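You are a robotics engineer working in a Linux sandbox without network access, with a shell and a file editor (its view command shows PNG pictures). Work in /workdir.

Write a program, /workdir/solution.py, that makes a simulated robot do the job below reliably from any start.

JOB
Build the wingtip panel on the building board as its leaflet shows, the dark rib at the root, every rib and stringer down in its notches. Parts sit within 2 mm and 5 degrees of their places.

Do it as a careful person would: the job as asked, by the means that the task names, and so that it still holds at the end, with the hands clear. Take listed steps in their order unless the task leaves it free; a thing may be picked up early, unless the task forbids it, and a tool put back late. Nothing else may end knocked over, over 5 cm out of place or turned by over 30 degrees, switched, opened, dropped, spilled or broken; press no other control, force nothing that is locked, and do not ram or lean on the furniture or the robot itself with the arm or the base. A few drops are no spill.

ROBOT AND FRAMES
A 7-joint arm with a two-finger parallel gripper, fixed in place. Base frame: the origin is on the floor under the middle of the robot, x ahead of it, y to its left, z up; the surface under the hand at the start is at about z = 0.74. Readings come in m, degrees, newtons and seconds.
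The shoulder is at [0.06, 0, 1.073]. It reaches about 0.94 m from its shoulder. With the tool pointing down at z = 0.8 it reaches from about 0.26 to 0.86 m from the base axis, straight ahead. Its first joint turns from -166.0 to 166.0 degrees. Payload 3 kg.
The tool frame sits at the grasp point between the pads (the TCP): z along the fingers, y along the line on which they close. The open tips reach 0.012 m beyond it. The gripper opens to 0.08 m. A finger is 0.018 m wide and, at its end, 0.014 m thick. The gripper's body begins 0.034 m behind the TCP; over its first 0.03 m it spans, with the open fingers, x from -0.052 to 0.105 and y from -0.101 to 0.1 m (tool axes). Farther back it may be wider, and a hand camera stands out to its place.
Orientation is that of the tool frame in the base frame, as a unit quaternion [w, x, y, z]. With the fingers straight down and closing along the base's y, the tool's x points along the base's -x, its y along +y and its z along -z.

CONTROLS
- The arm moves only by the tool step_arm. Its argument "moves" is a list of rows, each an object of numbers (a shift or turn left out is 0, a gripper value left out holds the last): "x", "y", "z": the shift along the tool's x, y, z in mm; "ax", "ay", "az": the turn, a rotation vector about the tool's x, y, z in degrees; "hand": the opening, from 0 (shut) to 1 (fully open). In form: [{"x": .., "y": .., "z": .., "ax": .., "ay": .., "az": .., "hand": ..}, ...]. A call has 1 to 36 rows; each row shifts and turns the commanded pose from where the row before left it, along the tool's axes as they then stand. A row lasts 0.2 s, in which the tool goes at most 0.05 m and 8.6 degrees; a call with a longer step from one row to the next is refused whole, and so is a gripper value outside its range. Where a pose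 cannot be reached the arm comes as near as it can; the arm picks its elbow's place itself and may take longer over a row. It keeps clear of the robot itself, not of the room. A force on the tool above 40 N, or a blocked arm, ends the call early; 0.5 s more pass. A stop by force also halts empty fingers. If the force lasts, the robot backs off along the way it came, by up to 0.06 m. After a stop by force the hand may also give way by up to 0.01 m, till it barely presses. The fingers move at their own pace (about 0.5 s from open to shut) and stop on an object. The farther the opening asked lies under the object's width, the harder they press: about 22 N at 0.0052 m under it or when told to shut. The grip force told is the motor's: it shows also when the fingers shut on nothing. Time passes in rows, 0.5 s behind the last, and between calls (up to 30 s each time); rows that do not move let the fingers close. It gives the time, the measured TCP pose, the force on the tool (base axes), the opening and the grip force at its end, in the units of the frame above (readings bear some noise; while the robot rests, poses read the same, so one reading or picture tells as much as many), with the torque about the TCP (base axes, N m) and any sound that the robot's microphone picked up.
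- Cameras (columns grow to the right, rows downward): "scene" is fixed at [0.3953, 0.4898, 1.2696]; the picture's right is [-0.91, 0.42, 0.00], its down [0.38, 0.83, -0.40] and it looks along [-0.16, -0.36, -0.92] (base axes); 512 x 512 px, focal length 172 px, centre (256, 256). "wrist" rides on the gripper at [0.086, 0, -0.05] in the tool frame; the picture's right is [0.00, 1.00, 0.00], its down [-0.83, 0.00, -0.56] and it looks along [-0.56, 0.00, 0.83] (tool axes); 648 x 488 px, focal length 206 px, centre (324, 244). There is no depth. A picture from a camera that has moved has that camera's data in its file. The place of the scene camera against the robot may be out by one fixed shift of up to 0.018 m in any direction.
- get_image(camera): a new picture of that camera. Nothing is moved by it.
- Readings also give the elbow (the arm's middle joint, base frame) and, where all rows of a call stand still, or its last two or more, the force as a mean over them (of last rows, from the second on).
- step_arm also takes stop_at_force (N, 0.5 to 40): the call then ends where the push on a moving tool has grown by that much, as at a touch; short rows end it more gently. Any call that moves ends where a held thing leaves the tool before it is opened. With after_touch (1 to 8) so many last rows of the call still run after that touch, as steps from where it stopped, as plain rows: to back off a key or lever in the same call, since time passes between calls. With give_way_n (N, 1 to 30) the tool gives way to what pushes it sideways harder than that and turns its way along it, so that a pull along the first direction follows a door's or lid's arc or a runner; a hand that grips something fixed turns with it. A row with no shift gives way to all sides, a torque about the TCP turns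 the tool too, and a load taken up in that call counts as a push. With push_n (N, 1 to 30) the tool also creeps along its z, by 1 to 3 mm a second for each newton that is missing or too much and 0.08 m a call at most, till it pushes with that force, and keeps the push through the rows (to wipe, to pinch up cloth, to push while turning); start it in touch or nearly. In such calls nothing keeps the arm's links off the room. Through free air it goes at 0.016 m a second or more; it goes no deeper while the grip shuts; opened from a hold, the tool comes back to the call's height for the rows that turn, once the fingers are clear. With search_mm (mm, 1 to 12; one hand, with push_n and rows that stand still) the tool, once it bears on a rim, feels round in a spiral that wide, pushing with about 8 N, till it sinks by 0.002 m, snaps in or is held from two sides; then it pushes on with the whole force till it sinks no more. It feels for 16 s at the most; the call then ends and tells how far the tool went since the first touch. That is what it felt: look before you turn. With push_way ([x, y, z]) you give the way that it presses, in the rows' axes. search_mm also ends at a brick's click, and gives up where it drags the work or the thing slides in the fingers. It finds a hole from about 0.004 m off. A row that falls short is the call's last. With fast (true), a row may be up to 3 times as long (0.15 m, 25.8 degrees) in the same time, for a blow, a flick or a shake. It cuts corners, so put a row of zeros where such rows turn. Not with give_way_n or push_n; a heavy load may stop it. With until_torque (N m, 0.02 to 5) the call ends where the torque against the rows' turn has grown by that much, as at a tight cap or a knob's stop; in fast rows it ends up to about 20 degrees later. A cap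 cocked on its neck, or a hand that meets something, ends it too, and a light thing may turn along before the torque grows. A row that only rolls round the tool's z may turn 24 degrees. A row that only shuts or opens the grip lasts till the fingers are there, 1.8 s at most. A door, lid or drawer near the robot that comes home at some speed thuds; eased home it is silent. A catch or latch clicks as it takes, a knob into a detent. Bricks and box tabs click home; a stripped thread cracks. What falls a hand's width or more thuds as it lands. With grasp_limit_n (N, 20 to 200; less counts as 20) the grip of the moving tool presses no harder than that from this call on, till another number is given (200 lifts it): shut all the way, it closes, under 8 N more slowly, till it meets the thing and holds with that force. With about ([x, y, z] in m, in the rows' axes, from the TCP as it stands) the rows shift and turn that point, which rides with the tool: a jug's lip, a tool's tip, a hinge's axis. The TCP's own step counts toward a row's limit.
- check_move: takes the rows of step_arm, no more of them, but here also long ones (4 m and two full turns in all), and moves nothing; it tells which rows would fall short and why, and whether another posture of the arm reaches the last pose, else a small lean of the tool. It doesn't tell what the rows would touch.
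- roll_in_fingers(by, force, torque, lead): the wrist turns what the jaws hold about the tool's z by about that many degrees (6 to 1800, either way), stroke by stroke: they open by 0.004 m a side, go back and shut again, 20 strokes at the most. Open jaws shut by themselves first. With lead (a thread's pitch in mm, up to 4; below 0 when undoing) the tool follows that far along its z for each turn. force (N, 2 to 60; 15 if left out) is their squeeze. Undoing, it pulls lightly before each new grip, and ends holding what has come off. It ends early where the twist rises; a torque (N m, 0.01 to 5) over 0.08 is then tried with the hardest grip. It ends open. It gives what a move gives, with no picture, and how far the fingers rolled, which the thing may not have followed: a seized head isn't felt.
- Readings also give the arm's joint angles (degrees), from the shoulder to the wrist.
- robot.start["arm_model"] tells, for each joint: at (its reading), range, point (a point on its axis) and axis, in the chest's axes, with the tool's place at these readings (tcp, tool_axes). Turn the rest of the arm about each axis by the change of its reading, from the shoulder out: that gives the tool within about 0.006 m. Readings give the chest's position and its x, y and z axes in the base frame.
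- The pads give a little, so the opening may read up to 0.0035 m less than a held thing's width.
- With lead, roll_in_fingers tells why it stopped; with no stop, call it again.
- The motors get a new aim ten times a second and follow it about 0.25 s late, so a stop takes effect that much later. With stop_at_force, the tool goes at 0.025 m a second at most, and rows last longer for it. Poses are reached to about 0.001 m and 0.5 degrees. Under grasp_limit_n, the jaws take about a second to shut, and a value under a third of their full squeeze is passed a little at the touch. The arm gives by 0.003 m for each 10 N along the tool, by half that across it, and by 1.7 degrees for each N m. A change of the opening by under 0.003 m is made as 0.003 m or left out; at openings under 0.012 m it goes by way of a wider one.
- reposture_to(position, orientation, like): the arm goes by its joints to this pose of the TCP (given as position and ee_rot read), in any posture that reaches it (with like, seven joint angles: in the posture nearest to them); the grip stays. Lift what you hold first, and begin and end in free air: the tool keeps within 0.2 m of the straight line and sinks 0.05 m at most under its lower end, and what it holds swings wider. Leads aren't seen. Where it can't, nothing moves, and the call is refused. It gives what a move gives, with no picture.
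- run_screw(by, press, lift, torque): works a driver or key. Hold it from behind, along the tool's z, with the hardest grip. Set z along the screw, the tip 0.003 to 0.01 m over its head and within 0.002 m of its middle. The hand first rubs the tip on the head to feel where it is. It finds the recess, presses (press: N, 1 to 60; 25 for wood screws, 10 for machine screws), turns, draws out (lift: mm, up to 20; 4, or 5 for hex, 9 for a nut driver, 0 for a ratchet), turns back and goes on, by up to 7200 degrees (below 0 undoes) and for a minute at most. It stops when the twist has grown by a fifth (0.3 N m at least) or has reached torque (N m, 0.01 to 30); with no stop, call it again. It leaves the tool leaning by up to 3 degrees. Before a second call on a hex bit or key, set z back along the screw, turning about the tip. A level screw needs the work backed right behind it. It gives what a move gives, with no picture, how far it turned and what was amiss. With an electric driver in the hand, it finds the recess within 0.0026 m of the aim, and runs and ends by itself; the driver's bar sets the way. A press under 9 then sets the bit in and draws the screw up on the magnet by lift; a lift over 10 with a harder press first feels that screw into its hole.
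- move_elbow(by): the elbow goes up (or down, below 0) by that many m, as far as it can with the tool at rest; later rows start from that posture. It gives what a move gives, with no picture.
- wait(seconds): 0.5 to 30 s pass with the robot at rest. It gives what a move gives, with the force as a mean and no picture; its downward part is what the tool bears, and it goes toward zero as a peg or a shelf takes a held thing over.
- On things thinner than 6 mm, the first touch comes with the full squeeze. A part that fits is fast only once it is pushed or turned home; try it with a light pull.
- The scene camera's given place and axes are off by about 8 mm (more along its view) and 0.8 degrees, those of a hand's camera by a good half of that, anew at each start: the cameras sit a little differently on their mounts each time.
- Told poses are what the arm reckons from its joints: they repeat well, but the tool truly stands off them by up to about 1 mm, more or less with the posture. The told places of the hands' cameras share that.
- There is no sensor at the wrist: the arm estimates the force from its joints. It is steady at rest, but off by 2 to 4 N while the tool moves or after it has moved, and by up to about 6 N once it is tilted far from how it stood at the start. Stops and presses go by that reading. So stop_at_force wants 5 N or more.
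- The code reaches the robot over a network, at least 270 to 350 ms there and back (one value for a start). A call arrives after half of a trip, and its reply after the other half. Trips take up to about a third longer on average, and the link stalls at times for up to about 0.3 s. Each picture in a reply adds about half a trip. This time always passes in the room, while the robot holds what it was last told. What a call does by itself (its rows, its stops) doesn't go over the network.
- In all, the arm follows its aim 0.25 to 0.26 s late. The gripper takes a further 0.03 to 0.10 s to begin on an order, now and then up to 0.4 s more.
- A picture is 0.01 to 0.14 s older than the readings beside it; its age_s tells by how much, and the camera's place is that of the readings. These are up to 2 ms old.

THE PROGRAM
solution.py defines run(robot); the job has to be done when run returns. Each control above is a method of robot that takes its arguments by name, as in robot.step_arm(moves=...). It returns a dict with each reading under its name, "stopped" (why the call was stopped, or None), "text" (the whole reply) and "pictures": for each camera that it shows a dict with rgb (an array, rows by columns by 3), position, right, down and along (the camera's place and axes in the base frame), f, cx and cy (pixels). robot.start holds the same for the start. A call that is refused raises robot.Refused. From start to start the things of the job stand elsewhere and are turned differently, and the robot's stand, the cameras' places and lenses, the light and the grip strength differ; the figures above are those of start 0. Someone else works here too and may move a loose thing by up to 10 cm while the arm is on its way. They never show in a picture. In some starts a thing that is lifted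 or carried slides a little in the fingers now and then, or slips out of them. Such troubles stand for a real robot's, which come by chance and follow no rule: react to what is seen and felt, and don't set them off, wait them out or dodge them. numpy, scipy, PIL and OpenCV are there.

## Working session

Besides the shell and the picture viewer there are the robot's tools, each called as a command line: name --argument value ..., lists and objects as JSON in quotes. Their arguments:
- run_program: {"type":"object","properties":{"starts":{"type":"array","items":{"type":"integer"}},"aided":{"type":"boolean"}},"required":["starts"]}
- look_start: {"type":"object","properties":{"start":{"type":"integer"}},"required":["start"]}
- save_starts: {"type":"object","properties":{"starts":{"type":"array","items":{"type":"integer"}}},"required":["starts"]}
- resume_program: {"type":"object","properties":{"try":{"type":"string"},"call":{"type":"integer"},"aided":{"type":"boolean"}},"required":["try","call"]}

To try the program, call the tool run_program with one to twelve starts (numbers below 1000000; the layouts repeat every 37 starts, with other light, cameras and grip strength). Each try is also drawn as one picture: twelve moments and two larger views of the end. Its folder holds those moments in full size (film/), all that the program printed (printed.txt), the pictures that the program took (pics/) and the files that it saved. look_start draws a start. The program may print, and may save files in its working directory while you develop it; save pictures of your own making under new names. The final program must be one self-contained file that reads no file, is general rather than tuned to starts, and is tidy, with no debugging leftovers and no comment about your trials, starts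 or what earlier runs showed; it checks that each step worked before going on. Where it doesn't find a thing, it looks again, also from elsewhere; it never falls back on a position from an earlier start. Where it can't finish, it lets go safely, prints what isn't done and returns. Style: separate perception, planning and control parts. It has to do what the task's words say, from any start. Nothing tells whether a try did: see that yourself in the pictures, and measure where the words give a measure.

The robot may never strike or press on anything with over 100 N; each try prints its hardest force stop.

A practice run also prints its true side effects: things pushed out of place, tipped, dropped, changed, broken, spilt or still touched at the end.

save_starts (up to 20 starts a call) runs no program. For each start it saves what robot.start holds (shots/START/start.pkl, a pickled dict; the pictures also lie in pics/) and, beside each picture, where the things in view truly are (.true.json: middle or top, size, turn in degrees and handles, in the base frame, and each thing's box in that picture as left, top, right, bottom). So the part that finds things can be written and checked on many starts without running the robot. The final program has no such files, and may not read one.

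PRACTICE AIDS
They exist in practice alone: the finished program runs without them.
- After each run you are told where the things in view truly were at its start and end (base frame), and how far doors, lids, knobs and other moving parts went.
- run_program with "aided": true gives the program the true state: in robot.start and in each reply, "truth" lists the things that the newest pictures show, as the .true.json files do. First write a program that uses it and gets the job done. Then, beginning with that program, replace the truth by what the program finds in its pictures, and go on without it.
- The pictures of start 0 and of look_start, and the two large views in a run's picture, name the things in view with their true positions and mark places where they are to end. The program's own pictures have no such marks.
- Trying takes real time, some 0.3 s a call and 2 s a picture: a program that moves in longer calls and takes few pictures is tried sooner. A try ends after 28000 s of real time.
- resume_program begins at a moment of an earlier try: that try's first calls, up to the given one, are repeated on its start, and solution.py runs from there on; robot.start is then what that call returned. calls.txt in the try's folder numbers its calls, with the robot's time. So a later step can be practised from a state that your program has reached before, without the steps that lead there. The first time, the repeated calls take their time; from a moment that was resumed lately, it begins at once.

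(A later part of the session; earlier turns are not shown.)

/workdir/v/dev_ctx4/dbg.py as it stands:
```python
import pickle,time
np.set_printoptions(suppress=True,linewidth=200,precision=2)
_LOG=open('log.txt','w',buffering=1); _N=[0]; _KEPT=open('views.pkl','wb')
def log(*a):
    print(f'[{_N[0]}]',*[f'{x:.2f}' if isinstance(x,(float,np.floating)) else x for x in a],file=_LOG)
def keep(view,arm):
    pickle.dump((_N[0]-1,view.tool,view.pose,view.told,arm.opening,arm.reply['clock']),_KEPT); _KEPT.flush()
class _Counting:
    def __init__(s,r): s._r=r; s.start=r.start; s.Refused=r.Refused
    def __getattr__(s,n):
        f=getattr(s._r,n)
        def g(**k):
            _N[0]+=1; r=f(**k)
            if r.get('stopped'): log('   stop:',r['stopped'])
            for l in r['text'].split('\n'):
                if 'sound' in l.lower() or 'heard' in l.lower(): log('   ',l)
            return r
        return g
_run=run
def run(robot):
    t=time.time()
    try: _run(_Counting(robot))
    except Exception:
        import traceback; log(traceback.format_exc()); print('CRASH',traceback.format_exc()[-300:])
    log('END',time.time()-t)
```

```bash
cd /workdir && sed -n 1,290p dev/g_job.py
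```

```text
# ======================================================================================
# The job: looking around
# ======================================================================================


class Scout:
    """Carries the hand camera about and keeps what it has found: the panel, the leaflet and the loose parts."""

    def __init__(self, hand):
        self.hand, self.planner, self.camera = hand, hand.planner, hand.camera
        self.panel = None
        self.rack = []
        self.loose = []
        self.leads = []
        self.missed = {}

    def look_from(self, tool):
        self.hand.travel(self.planner.within_reach(tool), None if self.hand.held else Arm.FULL_OPENING)
        return self.camera.look()

    def overview(self, bearing):
        place = self.planner.shoulder * (1, 1, 0) + apply(pose(yaw=bearing), (330, 0, TABLE_Z + 350))
        return self.look_from(tool_pose(place, bearing, 12))

    def overviews(self, near, turns=(0, -25, 25)):
        """Overviews toward a point and to both sides of it, each with the middle of what it shows."""
        first = self.planner.bearing(near)
        for turn in turns:
            yield self.overview(first + turn), self.planner.shoulder + apply(pose(yaw=first + turn), (560, 0, 0))

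    def sightings_of_board(self, near):
        """Overviews that show the board, each with the board's rough pose."""
        for overview, middle in self.overviews(near):
            seen = find_board(overview, middle, 600, self.hand.load())
            log('board?', seen and seen.support)  #DBG
            if seen and seen.support > 0.35:
                yield overview, level(seen.pose, BOARD_Z)

    def survey(self):
        """Finds the board and the leaflet, and the hand camera's true place on its mount."""
        planner = self.planner
        hint = find_board(View(self.hand.picture("scene")), (250, 250), 800)
        for overview, board in self.sightings_of_board((hint.pose if hint and hint.support > 0.5 else self.hand.tool)[:3, 3]):
            centre, heading = board[:3, 3], planner.bearing(board[:3, 3])
            views = [self.look_from(planner.viewpoint(centre, height, heading + turn, ahead))
                     for turn, height, ahead in ((-75, 200, 20), (0, 230, 15), (75, 200, 20), (150, 200, 20))]
            correction, board, error = calibrate(views, board)
            log('calibration', to_step(correction), error, board[:3, 3], yaw_of(board))  #DBG
            if error < 1.0:
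                self.camera.correction, self.panel = correction, Panel(board)
                overview.pose = overview.told @ correction
                self.note_leaflet([overview, views[1]])
                return
        raise Setback("the building board is not to be seen")

    def note_leaflet(self, views):
        leaflet = find_leaflet(views, Body(BOARD, self.panel.pose))
        log('leaflet', leaflet.support, to_step(inv(self.panel.pose) @ leaflet.pose))  #DBG
        if leaflet and leaflet.support > 0.6:
            self.planner.leaflet = leaflet.pose

    def find_board_again(self):
        panel, planner = self.panel, self.planner
        for overview, board in self.sightings_of_board(panel.pose[:3, 3]):
            turned = abs(wrap(yaw_of(board) - yaw_of(panel.pose))) > 90
            panel.pose = board @ pose(y=-2, yaw=180) if turned else board
            view = self.look_from(planner.viewpoint(board[:3, 3], 230, planner.bearing(board[:3, 3]), 15))
            if panel.follow(view, self.hand.load(), 12.0):
                log('board again', panel.pose[:3, 3], yaw_of(panel.pose))  #DBG
                self.note_leaflet([overview, view])
                return
        raise Setback("the building board is not to be seen")

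    def fixtures(self):
        leaflet = self.planner.leaflet
        return self.panel.bodies() + ([] if leaflet is None else [Body(LEAFLET, leaflet)])

    def around(self, part):
        """The other things that may be near a part."""
        return self.panel.bodies() + self.rack + [p for p in self.loose if p is not part and p.quality > 0]

    def strays(self, kind):
        return [p for p in self.loose if p.is_stray and p.kind is kind]

    def note_stray(self, part):
        self.loose.append(replace(part, quality=0.0, is_stray=True))
        return self.loose[-1]

    def note_found(self, found, is_outdated):
        """Puts newly found parts in the place of those that they are or that are outdated."""
        self.loose = found + [p for p in self.loose if (p.is_stray or not is_outdated(p))
                              and all(overlap(p, q) < 0.4 or p.is_stray and p.kind is not q.kind for q in found)]

    def is_on_bench(self, point):
        return all(np.linalg.norm((point - middle)[:2]) < radius
                   for middle, radius in ((self.panel.pose[:3, 3], 620), (self.planner.shoulder, 900)))

    def look_at(self, centre, height, headings, aheads=(22, 30)):
        return self.look_from(self.planner.easiest([self.planner.viewpoint(centre, height, heading, ahead)
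                                                    for ahead in aheads for heading in headings]))

    def scan_for_strips(self, centre):
        """Looks at the surroundings of a point from two sides and notes the loose strips there."""
        centre, bearing = np.array([*centre[:2], TABLE_Z + REST_HEIGHT]), self.planner.bearing(centre)
        views = [self.look_at(centre, height, bearing + np.array(turns)) for height, turns in ((260, (0, 30, -30)), (220, (70, -70)))]
        wanted = Counter(s.kind for s in self.panel.seats if s.filled is None and s.kind.shape is not RIB)
        found = find_strips(views, wanted, centre, 330, self.fixtures())
        log('scan', centre)  #DBG
        for p in found: log('  found', p.kind.name, p.pose[:3, 3], yaw_of(p.pose), to_step(pose(yaw=-yaw_of(p.pose)) @ p.pose)[3:5], p.quality)  #DBG
        self.note_found(found, lambda p: p.shape is not RIB and np.linalg.norm(p.pose[:3, 3] - centre) < 150)

    def scan_for_ribs(self, centre):
        """Looks for the rack near a point, then along its slots, and notes the ribs in them."""
        centre, bearing = np.array([*centre[:2], TABLE_Z + RACK_FLOOR]), self.planner.bearing(centre)
        seen = find_rack(self.look_at(centre, 240, bearing + np.array((0, 30, -30))), centre, self.fixtures())
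        log('rack?', centre, seen and (seen.pose[:3, 3], yaw_of(seen.pose), seen.quality))  #DBG
        if seen is None or seen.quality < 0.66:
            return
        views = [self.look_at(seen.pose[:3, 3], 200, [yaw_of(seen.pose) + end + turn for turn in turns for end in (0, 180)], (20, 30, 38))
                 for turns in ((0, 12, -12), (30, -30))]
        seen = fit(views[:1], [Body(RACK, seen.pose)], (5, 20, 1, 0.3, 0.3, 2), self.fixtures(), [((0, 1), (6, 25))])
        found = find_ribs(views, Body(RACK, seen.pose), self.fixtures())
        log('rack', seen.pose[:3, 3], yaw_of(seen.pose), seen.quality, [(p.kind.name[0], round(float(p.quality), 2), int(yaw_of(p.pose))) for p in found])  #DBG
        self.rack = [Body(RACK, seen.pose)]
        self.note_found(found, lambda p: p.shape is RIB)

    def places_to_look(self, kind):
        """Where a part of that kind may be: where one was glimpsed or missed, then where an overview shows its like."""
        while self.leads:
            yield self.leads.pop()
        yield from [p.pose[:3, 3] for p in self.loose if p.kind is kind and not p.is_stray][:1]
        for overview, middle in self.overviews(self.panel.pose[:3, 3]):
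            scanned = []
            for _ in range(3):
                known = self.fixtures() + [p for p in self.loose if p.quality > 0.7]
                likes = blue_plates(overview, middle, 600, 5) if kind.shape is RIB else crests(overview, kind, middle, 600, known)
                places = [T[:3, 3] for T in likes if self.is_on_bench(T[:3, 3])]
                places = [p for p in places if all(np.linalg.norm(p - q) > 110 for q in scanned)][:1]
                scanned += places
                yield from places

    def locate(self, kind):
        places = self.places_to_look(kind)
        scan, good = (self.scan_for_ribs, 0.45) if kind.shape is RIB else (self.scan_for_strips, 0.62)
        while True:
            parts = [p for p in self.loose if p.kind is kind and p.quality > good and not p.is_stray]
            if parts:
                return max(parts, key=lambda p: p.quality)
            place = next(places, None)
            if place is None:
                if kind in self.missed:
                    self.note_stray(self.missed.pop(kind))
                raise Setback(f"no {kind.name} is to be seen")
            scan(place)

    def doubt(self, part):
        """Forgets a part and its neighbours, so that their place is looked at anew."""
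        if not part.is_stray:
            self.loose = [p for p in self.loose if p.is_stray or np.linalg.norm(p.middle - part.middle) > 200]
            self.leads.append(part.middle)
            self.missed[part.kind] = part

    def recover(self, stray, hints):
        """Looks for a stray from several sides and ever more widely, then closely; tells whether it was found."""
        centre, bearing = (*stray.middle[:2], TABLE_Z + REST_HEIGHT), self.planner.bearing(stray.middle)
        others = self.around(stray)
        for height, turn, reach, swing in ((210, 70, 30, 12), (240, -70, 110, 40), (320, 70, 220, 60)):
            views = [self.look_at(centre, height + 30, bearing + np.array((0, 30, -30))),
                     self.look_at(centre, height, bearing + np.array((turn, -turn)))]
            found = find_fallen(views, stray, others, reach, swing, hints)
            log('fallen?', reach, found.kind.name, found.middle, yaw_of(found.pose), lean_of(found.pose), found.quality)  #DBG
            if found.quality > 0.5:
                views = [self.look_at(found.middle, 150, yaw_of(found.pose) + side + np.array((0, 180)), (25, 35)) for side in (50, -50)]
                seen = fit_fallen(views, found, others, 4)
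                log('  close', found.at(seen.pose).middle, yaw_of(seen.pose), lean_of(seen.pose), seen.pose[2, 0] * 57.3, seen.support, seen.lengthwise)  #DBG
                if seen.quality > 0.6:
                    stray.pose, stray.quality = seen.pose, seen.quality
                    return True
        stray.quality = 0.0
        return False

    def look_at_board(self, tools):
        """Views from these poses, placed by the board as they show it."""
        panel, views = self.panel, []
        for tool in tools:
            view = self.look_from(tool)
            if not panel.follow(view):
                raise BoardMoved()
            views.append((view, inv(panel.pose) @ view.pose))
        for view, place in views:
            view.pose = panel.pose @ place
        return [view for view, _ in views]

    def inspect(self, seat=None):
        """Measures the parts on the board, from beside one seat or else from all along it; gives the seats that are amiss."""
        panel, planner = self.panel, self.planner
        if seat:
            heading = yaw_of(self.hand.command @ DOWN)
            spots = apply(pose(*(panel.pose @ seat.place)[:3, 3], yaw=heading), [(0, -55, 0), (0, 55, 0)])
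        else:
            heading, spots = planner.bearing(panel.pose[:3, 3]), apply(panel.pose, [(x, 0, 0) for x in (-115, 0, 115)])
        views = self.look_at_board([planner.easiest([planner.viewpoint(spot, height, heading, 28) for height in (170, 200)])
                                    for spot in spots])
        amiss = []
        for other in panel.seats:
            if other.filled is not None:
                seen = panel.refit(other, views, (1, 1, 1, 1, 0.5, 0.5))
                log('INSPECT', other, to_step(inv(other.place) @ inv(panel.pose) @ seen.pose), seen.support, seen.lengthwise, seen.samples, misplacement(other.kind.shape, inv(panel.pose) @ seen.pose, other.place), 'J' * (seat in (None, other)))  #DBG
                if seen.support > 0.55 and seen.samples > 40:
                    other.filled = inv(panel.pose) @ seen.pose
                if seat in (None, other) and not (seen.support > 0.55 and is_in_place(other, other.filled)):
                    amiss.append(other)
        return amiss


# ======================================================================================
# The job: building
# ======================================================================================


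class Fetcher:
    """Gets the part for a seat into the hand, upright."""

    APPROACH = 45.0

    def __init__(self, hand, scout):
        self.hand, self.scout, self.planner = hand, scout, hand.planner
        self.refused = []
        self.grip = self.taken_at = None

    def fetch(self, seat):
        """A stray comes first.  Tells whether the hand holds a part; it does not if a stray has fallen into the seat."""
        scout = self.scout
        strays = scout.strays(seat.kind)
        if not any(self.retrieve(stray, seat) for stray in strays):
            lacking = sum(s.kind is seat.kind and s.filled is None for s in scout.panel.seats)
            if len(strays) >= lacking and all(stray.quality > 0 for stray in strays):
                raise Setback(f"the fallen {seat.kind.name} is not to be had")
            part = scout.locate(seat.kind)
            self.take(part, self.planner.grip(part, scout.panel.pose @ seat.place, scout.around(part), self.refused))
        return self.hand.held is not None

    def retrieve(self, stray, seat):
        """Takes a stray; one that lies on its side is first stood up against the board's edge.  Where the fingers lack room,
        it is left for later."""
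        scout, planner, board = self.scout, self.planner, self.scout.panel.pose
        for _ in range(6):
            if not scout.recover(stray, [board @ seat.place]):
                return False
            for turn in seat.kind.turns:
                if is_in_place(seat, inv(board) @ stray.pose @ pose(yaw=turn)):
                    seat.filled = inv(board) @ stray.pose @ pose(yaw=turn)
                    scout.loose.remove(stray)
                    return True
            if leans_on(stray, board):
                self.push_upright(stray)
                continue
            if abs(lean_of(stray.pose)) < UPRIGHT:
                grip = planner.grip(stray, board @ seat.place, scout.around(stray), self.refused)
            else:
                grip = planner.pinch(stray, board, scout.around(stray))
            if grip.room < -0.5 and seat.tries <= PATIENCE:
                log('no room', grip.room)  #DBG
                return False
            self.take(stray, grip)
            if self.hand.holds_upright():
                return True
            stray = self.put_down(perch(self.hand.held, board))
        return False

    def take(self, part, grip):
        """Looks at the part from just over it, takes it and lifts it."""
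        hand, scout, name = self.hand, self.scout, part.kind.name
        log('grip', grip.cost, to_step(grip.hold @ DOWN), to_step(grip.turned), grip.opening, grip.room)  #DBG
        pick = unrolled(part.pose) @ grip.hold
        if not hand.travel(shifted(pick, z=self.APPROACH), grip.opening):
            self.refused.append(pick)
            raise Setback(f"the arm does not reach the {name} this way")
        seen = fit_below(hand.camera.look(), part, scout.around(part))
        log('  near', to_step(inv(part.pose) @ seen.pose), seen.support, seen.lengthwise, seen.samples)  #DBG
        if seen.support < 0.65 or seen.quality < 0.55:
            scout.doubt(part)
            raise Setback(f"the {name} is no longer where it was seen")
        pick = unrolled(seen.pose) @ grip.hold
        is_flat = abs(lean_of(seen.pose)) > UPRIGHT
        pick = shifted(pick, z=-2.0 if is_flat else max(0.0, TABLE_Z + FINGERTIP + 1.2 - pick[2, 3]))
        hand.line(shifted(pick, z=25), rest=0)
        touched = hand.touch(pick, stride=4, force=8)
        log('  down', touched, to_step(inv(pick) @ hand.tool), hand.force)  #DBG
        if touched and is_flat:
```

```bash
cd /workdir && sed -n 290,540p dev/g_job.py; cat dev/dbg.py dev/e9.py dev/e9a.py; cat ed.py sm.py rec.sh rg.sh lib.py
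```

```text
        if touched and is_flat:
            hand.rise(0.8)
        if not hand.grasp(part.at(seen.pose), grip):
            scout.doubt(part)
            raise Setback(f"the fingers did not close on the {name}")
        scout.loose.remove(part)
        scout.missed.pop(part.kind, None)
        self.grip, self.taken_at = grip, hand.command
        hand.rise(25, stride=8)
        if hand.holds_upright():
            hand.see_hold(hand.camera.look(), scout.panel.parts(), (1.0, 0.7, 1.5) if part.shape is RIB else (1.0, *part.kind.play[1:]))

    def put_down(self, tool):
        """Lets the held part go at this pose of the tool, or where it meets something just over it; gives it as a stray."""
        if not self.hand.travel(shifted(tool, z=12)):
            raise Setback("the arm does not reach the place to put the part down")
        touched = self.hand.touch(tool, stride=2, force=6)
        log('  put down', touched, to_step(inv(tool) @ self.hand.tool))  #DBG
        return self.scout.note_stray(self.hand.release())

    def push_upright(self, part):
        """Pushes the foot of a part that leans on the board's edge toward it, with the sides of both fingers."""
        hand = self.hand
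        before, after = foot_push(part, self.scout.panel.pose)
        hand.travel(shifted(before, z=10), 60.0)
        hand.touch(shifted(before, z=-2), stride=2, force=6)
        hand.rise(1.2)
        touched = hand.touch(shifted(after, z=hand.command[2, 3] - after[2, 3]), stride=2, force=8)
        log('  pushed', touched, to_step(inv(after) @ hand.tool))  #DBG
        hand.line(hand.command @ pose(x=6), stride=3, rest=0)
        hand.rise()


class Setter:
    """Sets the held part into its seat."""

    NUDGES = [(0, 0), (0, 0), (0, 0.4), (0, -0.4), (-0.6, 0), (0.6, 0), (-1.2, 0), (1.2, 0)]

    def __init__(self, hand, panel, turned):
        self.hand, self.panel, self.turned = hand, panel, turned

    def sight(self, seat):
        """The held part's pose in the board's frame, from one picture of both."""
        view, panel = self.hand.camera.look(), self.panel
        part = self.hand.see_hold(view, panel.parts())
        if not panel.follow(view, [part]):
            raise BoardMoved()
        for other in panel.bearers(seat):
            seen = panel.refit(other, [view], (0.2, 0.2, 0.1, 0.3, 0.03, 0.1), [part])
            if seen.support > 0.6:
                other.filled = inv(panel.pose) @ seen.pose
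        log('  filled', *[to_step(inv(s.place) @ s.filled)[[0, 1, 5]] for s in panel.bearers(seat)])  #DBG
        return inv(panel.pose) @ part.pose

    def align(self, seat, offset):
        """Brings the held part to its target with this offset.  The arm comes to rest a little off its aim, and
        differently each time, so the errors of several arrivals are averaged."""
        hand, shape = self.hand, self.hand.held.shape
        arrivals = 0
        for attempt in range(12):
            actual = self.sight(seat)
            wanted = target(seat, self.panel.seats) @ offset @ self.turned
            error = to_step(inv(wanted) @ actual)
            along, across, height = misplacement(shape, actual, wanted)
            log('  align', attempt, error, along, across)  #DBG
            allowed = seat.kind.tolerance + 0.02 * attempt
            if max(along, across) < allowed and height < 1.5:
                break
            arrivals = 0 if max(along, across) > 1.2 else arrivals + 1
            turning = abs(np.radians(error[5])) * shape.high[0] > 0.55 * allowed
            error *= [1, 1, 1, abs(error[3]) > 0.5, abs(error[4]) > 0.4, turning]
            goal = hand.command @ hand.held.pose @ inv(from_step(error / np.clip(arrivals, 1, 3))) @ inv(hand.held.pose)
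            hand.run([goal @ pose(z=-3, yaw=turning), goal, goal])
        return actual

    def shift_on_board(self, x=0.0, y=0.0, z=0.0):
        return shifted(self.hand.command, *(self.panel.pose[:3, :3] @ (x, y, z)))

    def height_over(self, seat):
        """How far the held part's foot is over its seat, by the arm's readings."""
        return (inv(self.panel.pose) @ self.hand.tool @ self.hand.held.pose)[2, 3] - seat.place[2, 3]

    def lower(self, seat, height):
        """Lowers the held part to this height over its seat, or till it or the fingers would touch."""
        depth = min(self.height_over(seat) - height, (inv(self.panel.pose) @ self.hand.tool)[2, 3] - FINGERTIP - 1.5)
        touched = self.hand.touch(self.shift_on_board(z=-depth), stride=1.5, force=6)
        log('DOWN', touched, depth, self.height_over(seat), self.hand.force, self.hand.torque)  #DBG
        return touched

    def lead_in(self, seat):
        """Sets the stringer on the notches' lower rims and slides it up to the higher ones."""
        toward = -np.sign(seat.place[1, 3])
        if self.lower(seat, NOTCH_RIM - 1.2):
            self.hand.line(self.shift_on_board(z=-1.2))
        self.hand.line(self.shift_on_board(y=toward * (LEAD_IN + 0.6)), stride=0.6)
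        log('  slid', to_step(inv(target(seat, self.panel.seats) @ self.turned) @ self.sight(seat)), self.hand.force)  #DBG
        self.hand.line(self.shift_on_board(y=-toward * 0.4))

    def slide_home(self, seat):
        """The rib bears on the floor of the spar's notch; it is slid toward its nose till its slot drops over the spar."""
        hand = self.hand
        hand.line(self.shift_on_board(z=-1.8))
        for step in range(14):
            lag = (inv(self.panel.pose) @ hand.command - inv(self.panel.pose) @ hand.tool)[:3, 3]
            log('  slide', step, self.height_over(seat), lag, hand.force)  #DBG
            if lag[2] > -0.5 or lag[1] > 1.6:
                break
            hand.run([self.shift_on_board(y=0.25, z=1.0)] + [self.shift_on_board(y=0.5)] * 2)
        hand.command = self.shift_on_board(y=-lag[1])

    def work_in(self, seat):
        """Lowers the part into its seat; where it is held up, it is lifted a little and tried a hair to the side."""
        last = np.zeros(2)
        for offset in seat.kind.feels:
            if any(offset):
                x, y, _ = seat.place[:3, :3] @ (*(offset - last), 0)
                self.hand.run([self.shift_on_board(z=2.0)] + [self.shift_on_board(x, y, 2.0)] * 2)
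            last = np.array(offset)
            self.lower(seat, -1.0)
            if seat.kind.shape is RIB and not any(offset) and seat.kind.caught < self.height_over(seat) < 15:
                log('  bears', to_step(inv(seat.place @ self.turned) @ self.sight(seat)))  #DBG
                self.slide_home(seat)
                self.lower(seat, -1.0)
            if self.height_over(seat) < seat.kind.caught:
                return True
        return False

    def settle(self, seat):
        """Brings a part that is in its seat fully down.  A strip is laid against its brackets on one side and at the root,
        so that the notches of all three line up."""
        if self.panel.bearers(seat):
            self.hand.line(self.shift_on_board(z=-np.clip(self.height_over(seat), 0, 3)), stride=1)
        else:
            self.hand.line(self.shift_on_board(-0.9, 0.8 * np.sign(seat.place[1, 3])))

    @staticmethod
    def hover(seat):
        """The offset from its target at which a part begins to go down."""
        kind = seat.kind
        return pose(-2.0 * (kind.shape is RIB), np.sign(seat.place[1, 3]) * LEAD_IN * (kind.shape is STRINGER), kind.entry + 3.0)

    def approach(self, seat):
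        """Tells whether the arm got the part over its seat."""
        over_seat = self.panel.pose @ shifted(target(seat, self.panel.seats) @ self.hover(seat), z=14)
        return self.hand.travel(over_seat @ self.turned @ inv(self.hand.held.pose))

    def insert(self, seat):
        """Tells whether the part went in and was let go.  If not, it is still held just over the seat."""
        hand, kind = self.hand, seat.kind
        for along, across in self.NUDGES:
            self.align(seat, pose(along, across) @ self.hover(seat))
            top = hand.command
            if kind.shape is STRINGER:
                self.lead_in(seat)
            if self.work_in(seat):
                actual = self.sight(seat)
                log('  sits', (along, across), to_step(inv(seat.place @ self.turned) @ actual))  #DBG
                if misplacement(kind.shape, actual, seat.place @ self.turned)[2] < kind.caught + 1:
                    self.settle(seat)
                    seat.filled = target(seat, self.panel.seats)
                    hand.release()
                    return True
            else: log('  stuck', (along, across), to_step(inv(seat.place @ self.turned) @ self.sight(seat)))  #DBG
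            hand.line(top, stride=4)
        return False


PATIENCE = 4


class Builder:
    """Fills the seats in the leaflet's order and checks each."""

    def __init__(self, robot):
        self.hand = Hand(robot)
        self.scout = Scout(self.hand)
        self.fetcher = Fetcher(self.hand, self.scout)
        self.has_lost_board = False

    def next_seat(self):
        """The first seat that can be worked on; one that keeps failing waits for the others, and in the end is given up."""
        panel = self.scout.panel
        ready = [s for s in panel.seats
                 if not s.is_checked and s.tries < 3 * PATIENCE and all(b.filled is not None for b in panel.bearers(s))]
        held = [s for s in ready if self.hand.held and s.kind is self.hand.held.kind]
        return min(held or ready, key=lambda s: s.tries // PATIENCE, default=None)

    def fill(self, seat):
        hand, fetcher = self.hand, self.fetcher
        if hand.held and not (hand.held.kind is seat.kind and hand.holds_upright()):
            fetcher.put_down(fetcher.taken_at)
        if hand.held or fetcher.fetch(seat):
            setter = Setter(hand, self.scout.panel, fetcher.grip.turned)
            if not setter.approach(seat):
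                fetcher.refused.append(fetcher.taken_at)
                fetcher.put_down(fetcher.taken_at)
                raise Setback(f"the arm does not reach the seat with this grip on the {seat.kind.name}")
            if not setter.insert(seat):
                fetcher.put_down(shifted(hand.command, z=-seat.kind.entry))
                raise Setback(f"the {seat.kind.name} does not go into its seat")

    def check(self, seat):
        """Inspects the seat's part, and after the last one all parts.  One that is amiss is to be set anew."""
        scout, panel = self.scout, self.scout.panel
        amiss = scout.inspect(seat)
        if not amiss and all(s.is_checked or s is seat for s in panel.seats):
            amiss = scout.inspect()
        seat.is_checked = True
        for other in amiss:
            print(f"the {other} does not sit as it should")
            log('AMISS', other)  #DBG
            other.is_checked, other.faults = False, other.faults + 1
            if panel.is_free(other):
                scout.note_stray(other.kind.at(panel.pose @ other.filled))
                other.filled = None

    def work_on(self, seat):
        seat.tries += 1
        log('=====', seat)  #DBG
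        try:
            if self.has_lost_board:
                self.scout.find_board_again()
                self.has_lost_board = False
            if seat.filled is None:
                self.fill(seat)
            self.check(seat)
        except Setback as setback:
            print(setback)
            log('SETBACK', setback)  #DBG
            self.has_lost_board |= isinstance(setback, BoardMoved)
            if isinstance(setback, Slip):
                log('SLIP at', self.hand.tool[:3, 3], (inv(self.scout.panel.pose) @ self.hand.tool)[:3, 3])  #DBG
                self.scout.note_stray(setback.part)

    def build(self):
        """Builds as much as it can and gives the seats that are not done."""
        self.scout.survey()
        while seat := self.next_seat():
            self.work_on(seat)
        if self.hand.held:
            self.fetcher.put_down(self.fetcher.taken_at)
        return [seat for seat in self.scout.panel.seats if not seat.is_checked]


def run(robot):
    try:
        undone = ", ".join(map(str, Builder(robot).build()))
        print(f"not done: {undone}" if undone else "the panel is built")
    except Setback as setback:
        print(f"the panel is not built: {setback}")
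import pickle,time,os
np.set_printoptions(suppress=True,linewidth=200,precision=2)
_LOG=open('log.txt','w',buffering=1); _N=[0]; _KEPT=open('views.pkl','wb'); _DROP=[None]; _TRUTH={}; _B=[None]
def log(*a):
    print(f'[{_N[0]}]',*[f'{x:.2f}' if isinstance(x,(float,np.floating)) else x for x in a],file=_LOG)
def keep(view,arm):
    pickle.dump((_N[0]-1,view.tool,view.pose,view.told,arm.opening,arm.reply['clock']),_KEPT); _KEPT.flush()
def dump(b,**extra):
    s=b.scout
    pickle.dump(dict(start=b.hand.robot.start,correction=b.camera.correction,leaflet=b.planner.leaflet,board=s.panel.pose,filled=[x.filled for x in s.panel.seats],
        loose=[(p.kind.name,p.pose,p.quality) for p in s.loose],leads=s.leads,command=b.hand.command,truth=_TRUTH.get('t'),rack=[r.pose for r in s.rack],**extra),open(f'state_{_N[0]}.pkl','wb'))
class _Counting:
    def __init__(s,r): s._r=r; s.start=r.start; s.Refused=r.Refused
    def __getattr__(s,n):
        f=getattr(s._r,n)
        def g(**k):
            _N[0]+=1
            if n=='step_arm' and _DROP[0] is not None and len(k['moves'])>=_DROP[0][2] and 'stop_at_force' not in k:
                share,width,_=_DROP[0]; _DROP[0]=None
                rows=k['moves']; i=min(int(share*len(rows)),len(rows)-1)
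                rows=[dict(r) for r in rows[:i+2]]; rows[i]['hand']=(width+10)/80
                f(moves=rows); _N[0]+=1
                r=dict(f(moves=[dict(hand=0)])); r['stopped']='injected drop'
            else: r=f(**k)
            if 'truth' in r: _TRUTH['t']=r['truth']
            if r.get('stopped'): log('   stop:',r['stopped'])
            for l in r['text'].split('\n'):
                if 'sound' in l.lower() or 'heard' in l.lower(): log('   ',l)
            return r
        return g
_run=run
def run(robot):
    t=time.time()
    try: _run(_Counting(robot))
    except Exception:
        import traceback; log(traceback.format_exc()); print('CRASH',traceback.format_exc()[-300:])
    log('END',time.time()-t)
_PLAN={}; _CUR=[None]
_work,_approach,_rise,_insert,_next=Builder.work_on,Setter.approach,Hand.rise,Setter.insert,Builder.next_seat
def _w(self,seat):
    _CUR[0]=self.scout.panel.seats.index(seat); _B[0]=self; _work(self,seat)
def _a(self,seat):
    m=_PLAN.get(_CUR[0])
    if m and m[0]=='carry': del _PLAN[_CUR[0]]; _DROP[0]=(m[1],self.hand.opening+1,5); log('INJECT',m)
    return _approach(self,seat)
def _r(self,height=40.0,stride=10.0):
    m=_PLAN.get(_CUR[0])
    if m and m[0]=='lift' and self.held and height==25: del _PLAN[_CUR[0]]; _DROP[0]=(0.99,self.opening+1,2); height=12+25*m[1]; log('INJECT',m)
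    return _rise(self,height,stride)
def _n(self):
    s=_next(self)
    return s if s and self.scout.panel.seats.index(s)<=_PLAN['last'] and s.tries<MAXTRIES else None
Builder.work_on,Setter.approach,Hand.rise,Builder.next_seat=_w,_a,_r,_n
_run0=run
def run(robot):
    rng=np.random.default_rng(int(abs(robot.start['position'][1])*1e5)+SEED)
    _PLAN.update(PLAN(rng)); log('PLAN',_PLAN); _run0(robot)
SEED=1; MAXTRIES=6
def PLAN(rng):
    mode=lambda: (str(rng.choice(['carry','carry','lift'])),float(min(rng.random()*1.1,0.999)))
    return {3:mode(),4:mode(),'last':4}
def sub(f,a,b,n=1):
    s=open(f).read(); assert a in s,(f,a); open(f,'w').write(s.replace(a,b,n))
def cut(f,a,b,new):
    s=open(f).read(); i=s.index(a); j=s.index(b,i) if b else len(s); open(f,'w').write(s[:i]+new+s[j:])
A,B,C,D,E,F,G=['/workdir/dev/'+n for n in 'a_geometry.py b_models.py c_fit.py d_find.py e_plan.py f_control.py g_job.py'.split()]
import sys,glob,re,numpy as np
def nums(s): return [float(x) for x in re.findall(r'-?\d+\.?\d*(?:e-?\d+)?',s)]
for f in sorted(glob.glob(f'/workdir/runs/{sys.argv[1]}_*/log.txt'),key=lambda f:int(f.split('start')[1].split('/')[0])):
    seats=[];ev=[];ins={};fol=[1]
    for l in open(f):
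        n=l[:l.find(']')+1]
        if '=====' in l: seats.append([l.split()[2][0],0,0])
        elif 'DOWN' in l and seats: seats[-1][1]+=1
        elif ' stuck' in l and seats: seats[-1][2]+=1
        elif 'SETBACK' in l: ev.append(n+l.split('SETBACK')[1].strip()[:46])
        elif 'ASTRAY' in l: ev.append(n+'astray%.0f'%np.linalg.norm(nums(l[len(n):])[:3]))
        elif 'Traceback' in l: ev.append('CRASH')
        elif 'slid?' in l:
            x=nums(l[len(n):])
            if (x[2]+x[3]-x[0]-x[1])/2>0.12 and np.abs(x[4:7]).max()>1.5: ev.append(n+'slid%s(%.0f,%.0f,%.0f)'%(seats[-1][0],*x[4:7]))
        elif 'INSPECT' in l:
            k=l.split('INSPECT')[1].split(' mm')[0]; ins[k]=nums(l.split(' mm')[1])
        elif ' follow' in l: fol.append(nums(l[len(n):])[0])
        elif 'sound' in l.lower() or 'heard' in l.lower(): ev.append(l.strip()[:60])
    I=np.array([v[:8] for v in ins.values()]) if ins else np.zeros((1,8))
    print(f.split('/')[-2],' '.join(f'{a}{b}'+'!'*c for a,b,c in seats),'| max',np.abs(I[:,:6]).max(0).round(1),'sup %.2f fol %.2f'%(I[:,6].min(),min(fol)),'|',' '.join(ev[:9]),'...'*(len(ev)>9))
#!/bin/bash
# recovery lines of a run
for d in runs/$1*; do echo "== $d"; awk '/INJECT|SLIP|AMISS/{on=1} on' $d/log.txt | grep -e INJECT -e SLIP -e SETBACK -e 'fallen?' -e close -e 'grip ' -e ' near' -e '  down' -e shut -e 'put down' -e pushed -e 'no room' -e ' sits' -e stuck -e AMISS -e HOLD -e ASTRAY -e Error -e '=====' | sed 's/  */ /g; s/np.float..//g' | cut -c1-${2:-100} | head -${3:-60}; done
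#!/bin/bash
# rg.sh run from to [width]
awk -v a=$2 -v b=$3 '{n=substr($1,2,length($1)-2)+0} /^\[/&&n>=a&&n<=b' runs/$1/log.txt | grep -v -e filled -e 'stop:' -e follow -e slot | sed 's/  */ /g; s/np.float..//g' | cut -c1-${4:-110}
import glob,pickle,json,time,sys
src=''.join(open(f).read() for f in sorted(glob.glob('/workdir/dev/[a-y]_*.py')))
open('/workdir/v/_all.py','w').write(src)
exec(compile(src,'/workdir/v/_all.py','exec'))
np.set_printoptions(suppress=True,linewidth=200,precision=2)
def loadpic(d,n):
    return list(pickle.load(open(f'{d}/{n}.pkl','rb'))['pictures'].values())[0]
def draw(view,groups,sc=2,crop=None,gain=1.3,others=()):
    im=cv2.resize(np.clip(view.rgb[...,::-1]*gain,0,255).astype(np.uint8),None,fx=sc,fy=sc,interpolation=cv2.INTER_CUBIC)
    allb=list(groups)+list(others)
    for b in groups:
        o=Outline(view,[b],[x for x in allb if x is not b])
        if len(o)==0: continue
        off,tr=o.nearest(1.0)
        for p,w,f,t in zip(o.pixels,o.weights,off,tr):
            c=(255,128,0) if w<0.2 else (0,255,0) if t>0.25 and abs(f)<0.7 else (0,0,255)
            cv2.circle(im,tuple(int(x) for x in np.rint(((p+0.5)*sc-0.5)*16)),12,c,-1,cv2.LINE_AA,4)
    if crop: im=im[int(crop[1]*sc):int(crop[3]*sc),int(crop[0]*sc):int(crop[2]*sc)]
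    return im
def tile(ims,cols,name='/workdir/v/a.png'):
    h=max(i.shape[0] for i in ims); w=max(i.shape[1] for i in ims)
    ims=[np.pad(i,((0,h-i.shape[0]),(0,w-i.shape[1]),(0,0))) for i in ims]
    while len(ims)%cols: ims.append(np.zeros_like(ims[0]))
    cv2.imwrite(name,np.vstack([np.hstack(ims[k:k+cols]) for k in range(0,len(ims),cols)]))
def log(*a): print(*a)
def runviews(run):
    out={}; f=open(f'/workdir/runs/{run}/views.pkl','rb')
    while True:
        try: n,tool,P,told,op,clock=pickle.load(f)
        except EOFError: return out
        out[n]=(tool,P,told,op,clock)
def RV(run,n):
    tool,P,told,op,clock=runviews(run)[n]
    fs=sorted(glob.glob(f'/workdir/runs/{run}/pics/*_wrist.png')); ns=sorted(runviews(run)); name=fs[1:][ns.index(n)]
    j=json.load(open(name[:-3]+'json')); 
    v=View(dict(rgb=cv2.imread(name)[...,::-1],f=j.get('f'),cx=j.get('cx'),cy=j.get('cy'),right=j['right'],down=j['down'],along=j['along'],position=j['position']))
    v.tool,v.pose,v.told,v.gripper=tool,P,told,gripper_bodies(tool,op); v.name=name; return v
KINDS={k.name:k for k in (TRAILING,LEADING,SLOTTED_SPAR,PLAIN_RIB,DARK_RIB,SQUARE_STRINGER)}
def drops(prefix):
    out=[]
    for f in sorted(glob.glob(f'/workdir/runs/{prefix}_*/state_*.pkl'),key=lambda f:(f.split('/')[-2],int(f.split('state_')[1][:-4]))):
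        s=pickle.load(open(f,'rb'))
        if 'views' in s: s['run']=f.split('/')[-2]; out.append(s)
    return out
def scene_of(s):
    P=Panel(s['board'])
    for seat,f in zip(P.seats,s['filled']): seat.filled=f
    loose=[Part(KINDS[n].shape,T,KINDS[n],q) for n,T,q in s['loose']]
    return P,loose
def truths(s):
    t=s['truth']; return t if isinstance(t,list) else t['things']
```

```bash
cd /workdir && cp -r dev v/dev_ctx6 && cat > build.py <<'EOF'
import sys,glob
src=''.join(open(f).read().rstrip('\n')+'\n\n\n' for f in sorted(glob.glob('/workdir/dev/[a-y]_*.py'))).rstrip('\n')+'\n'
if sys.argv[1:]==['final']:
    src=''.join(l for l in src.splitlines(True) if '#DBG' not in l)
else:
    for extra in sys.argv[1:]: src+='\n\n'+open('/workdir/dev/'+extra).read()
open('/workdir/solution.py','w').write(src)
EOF
python3 build.py dbg.py && ./rg.sh 030_start34 140 160 170; sed -n 145,156p runs/030_start34/calls.txt | cut -c1-260
```

```text
[145] fallen? 30 dark rib [274.13 410.66 751.3 ] 126.40 48.08 0.77
[149] close [274.03 410.05 752.48] 126.39 47.55 -0.14 0.88 0.80
[153] pushed False [-0.82 0.18 -0.36 -0.26 0.08 0.19]
[159] fallen? 30 dark rib [277.6 411.62 755.67] 125.96 0.72 0.76
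145 263.7 s get_image
146 269.1 s step_arm
147 269.4 s get_image
148 273.4 s step_arm
149 273.7 s get_image
150 276.7 s step_arm
151 278.9 s step_arm
152 280.0 s step_arm
153 283.3 s step_arm
154 284.5 s step_arm
155 286.1 s step_arm
156 288.2 s step_arm
```

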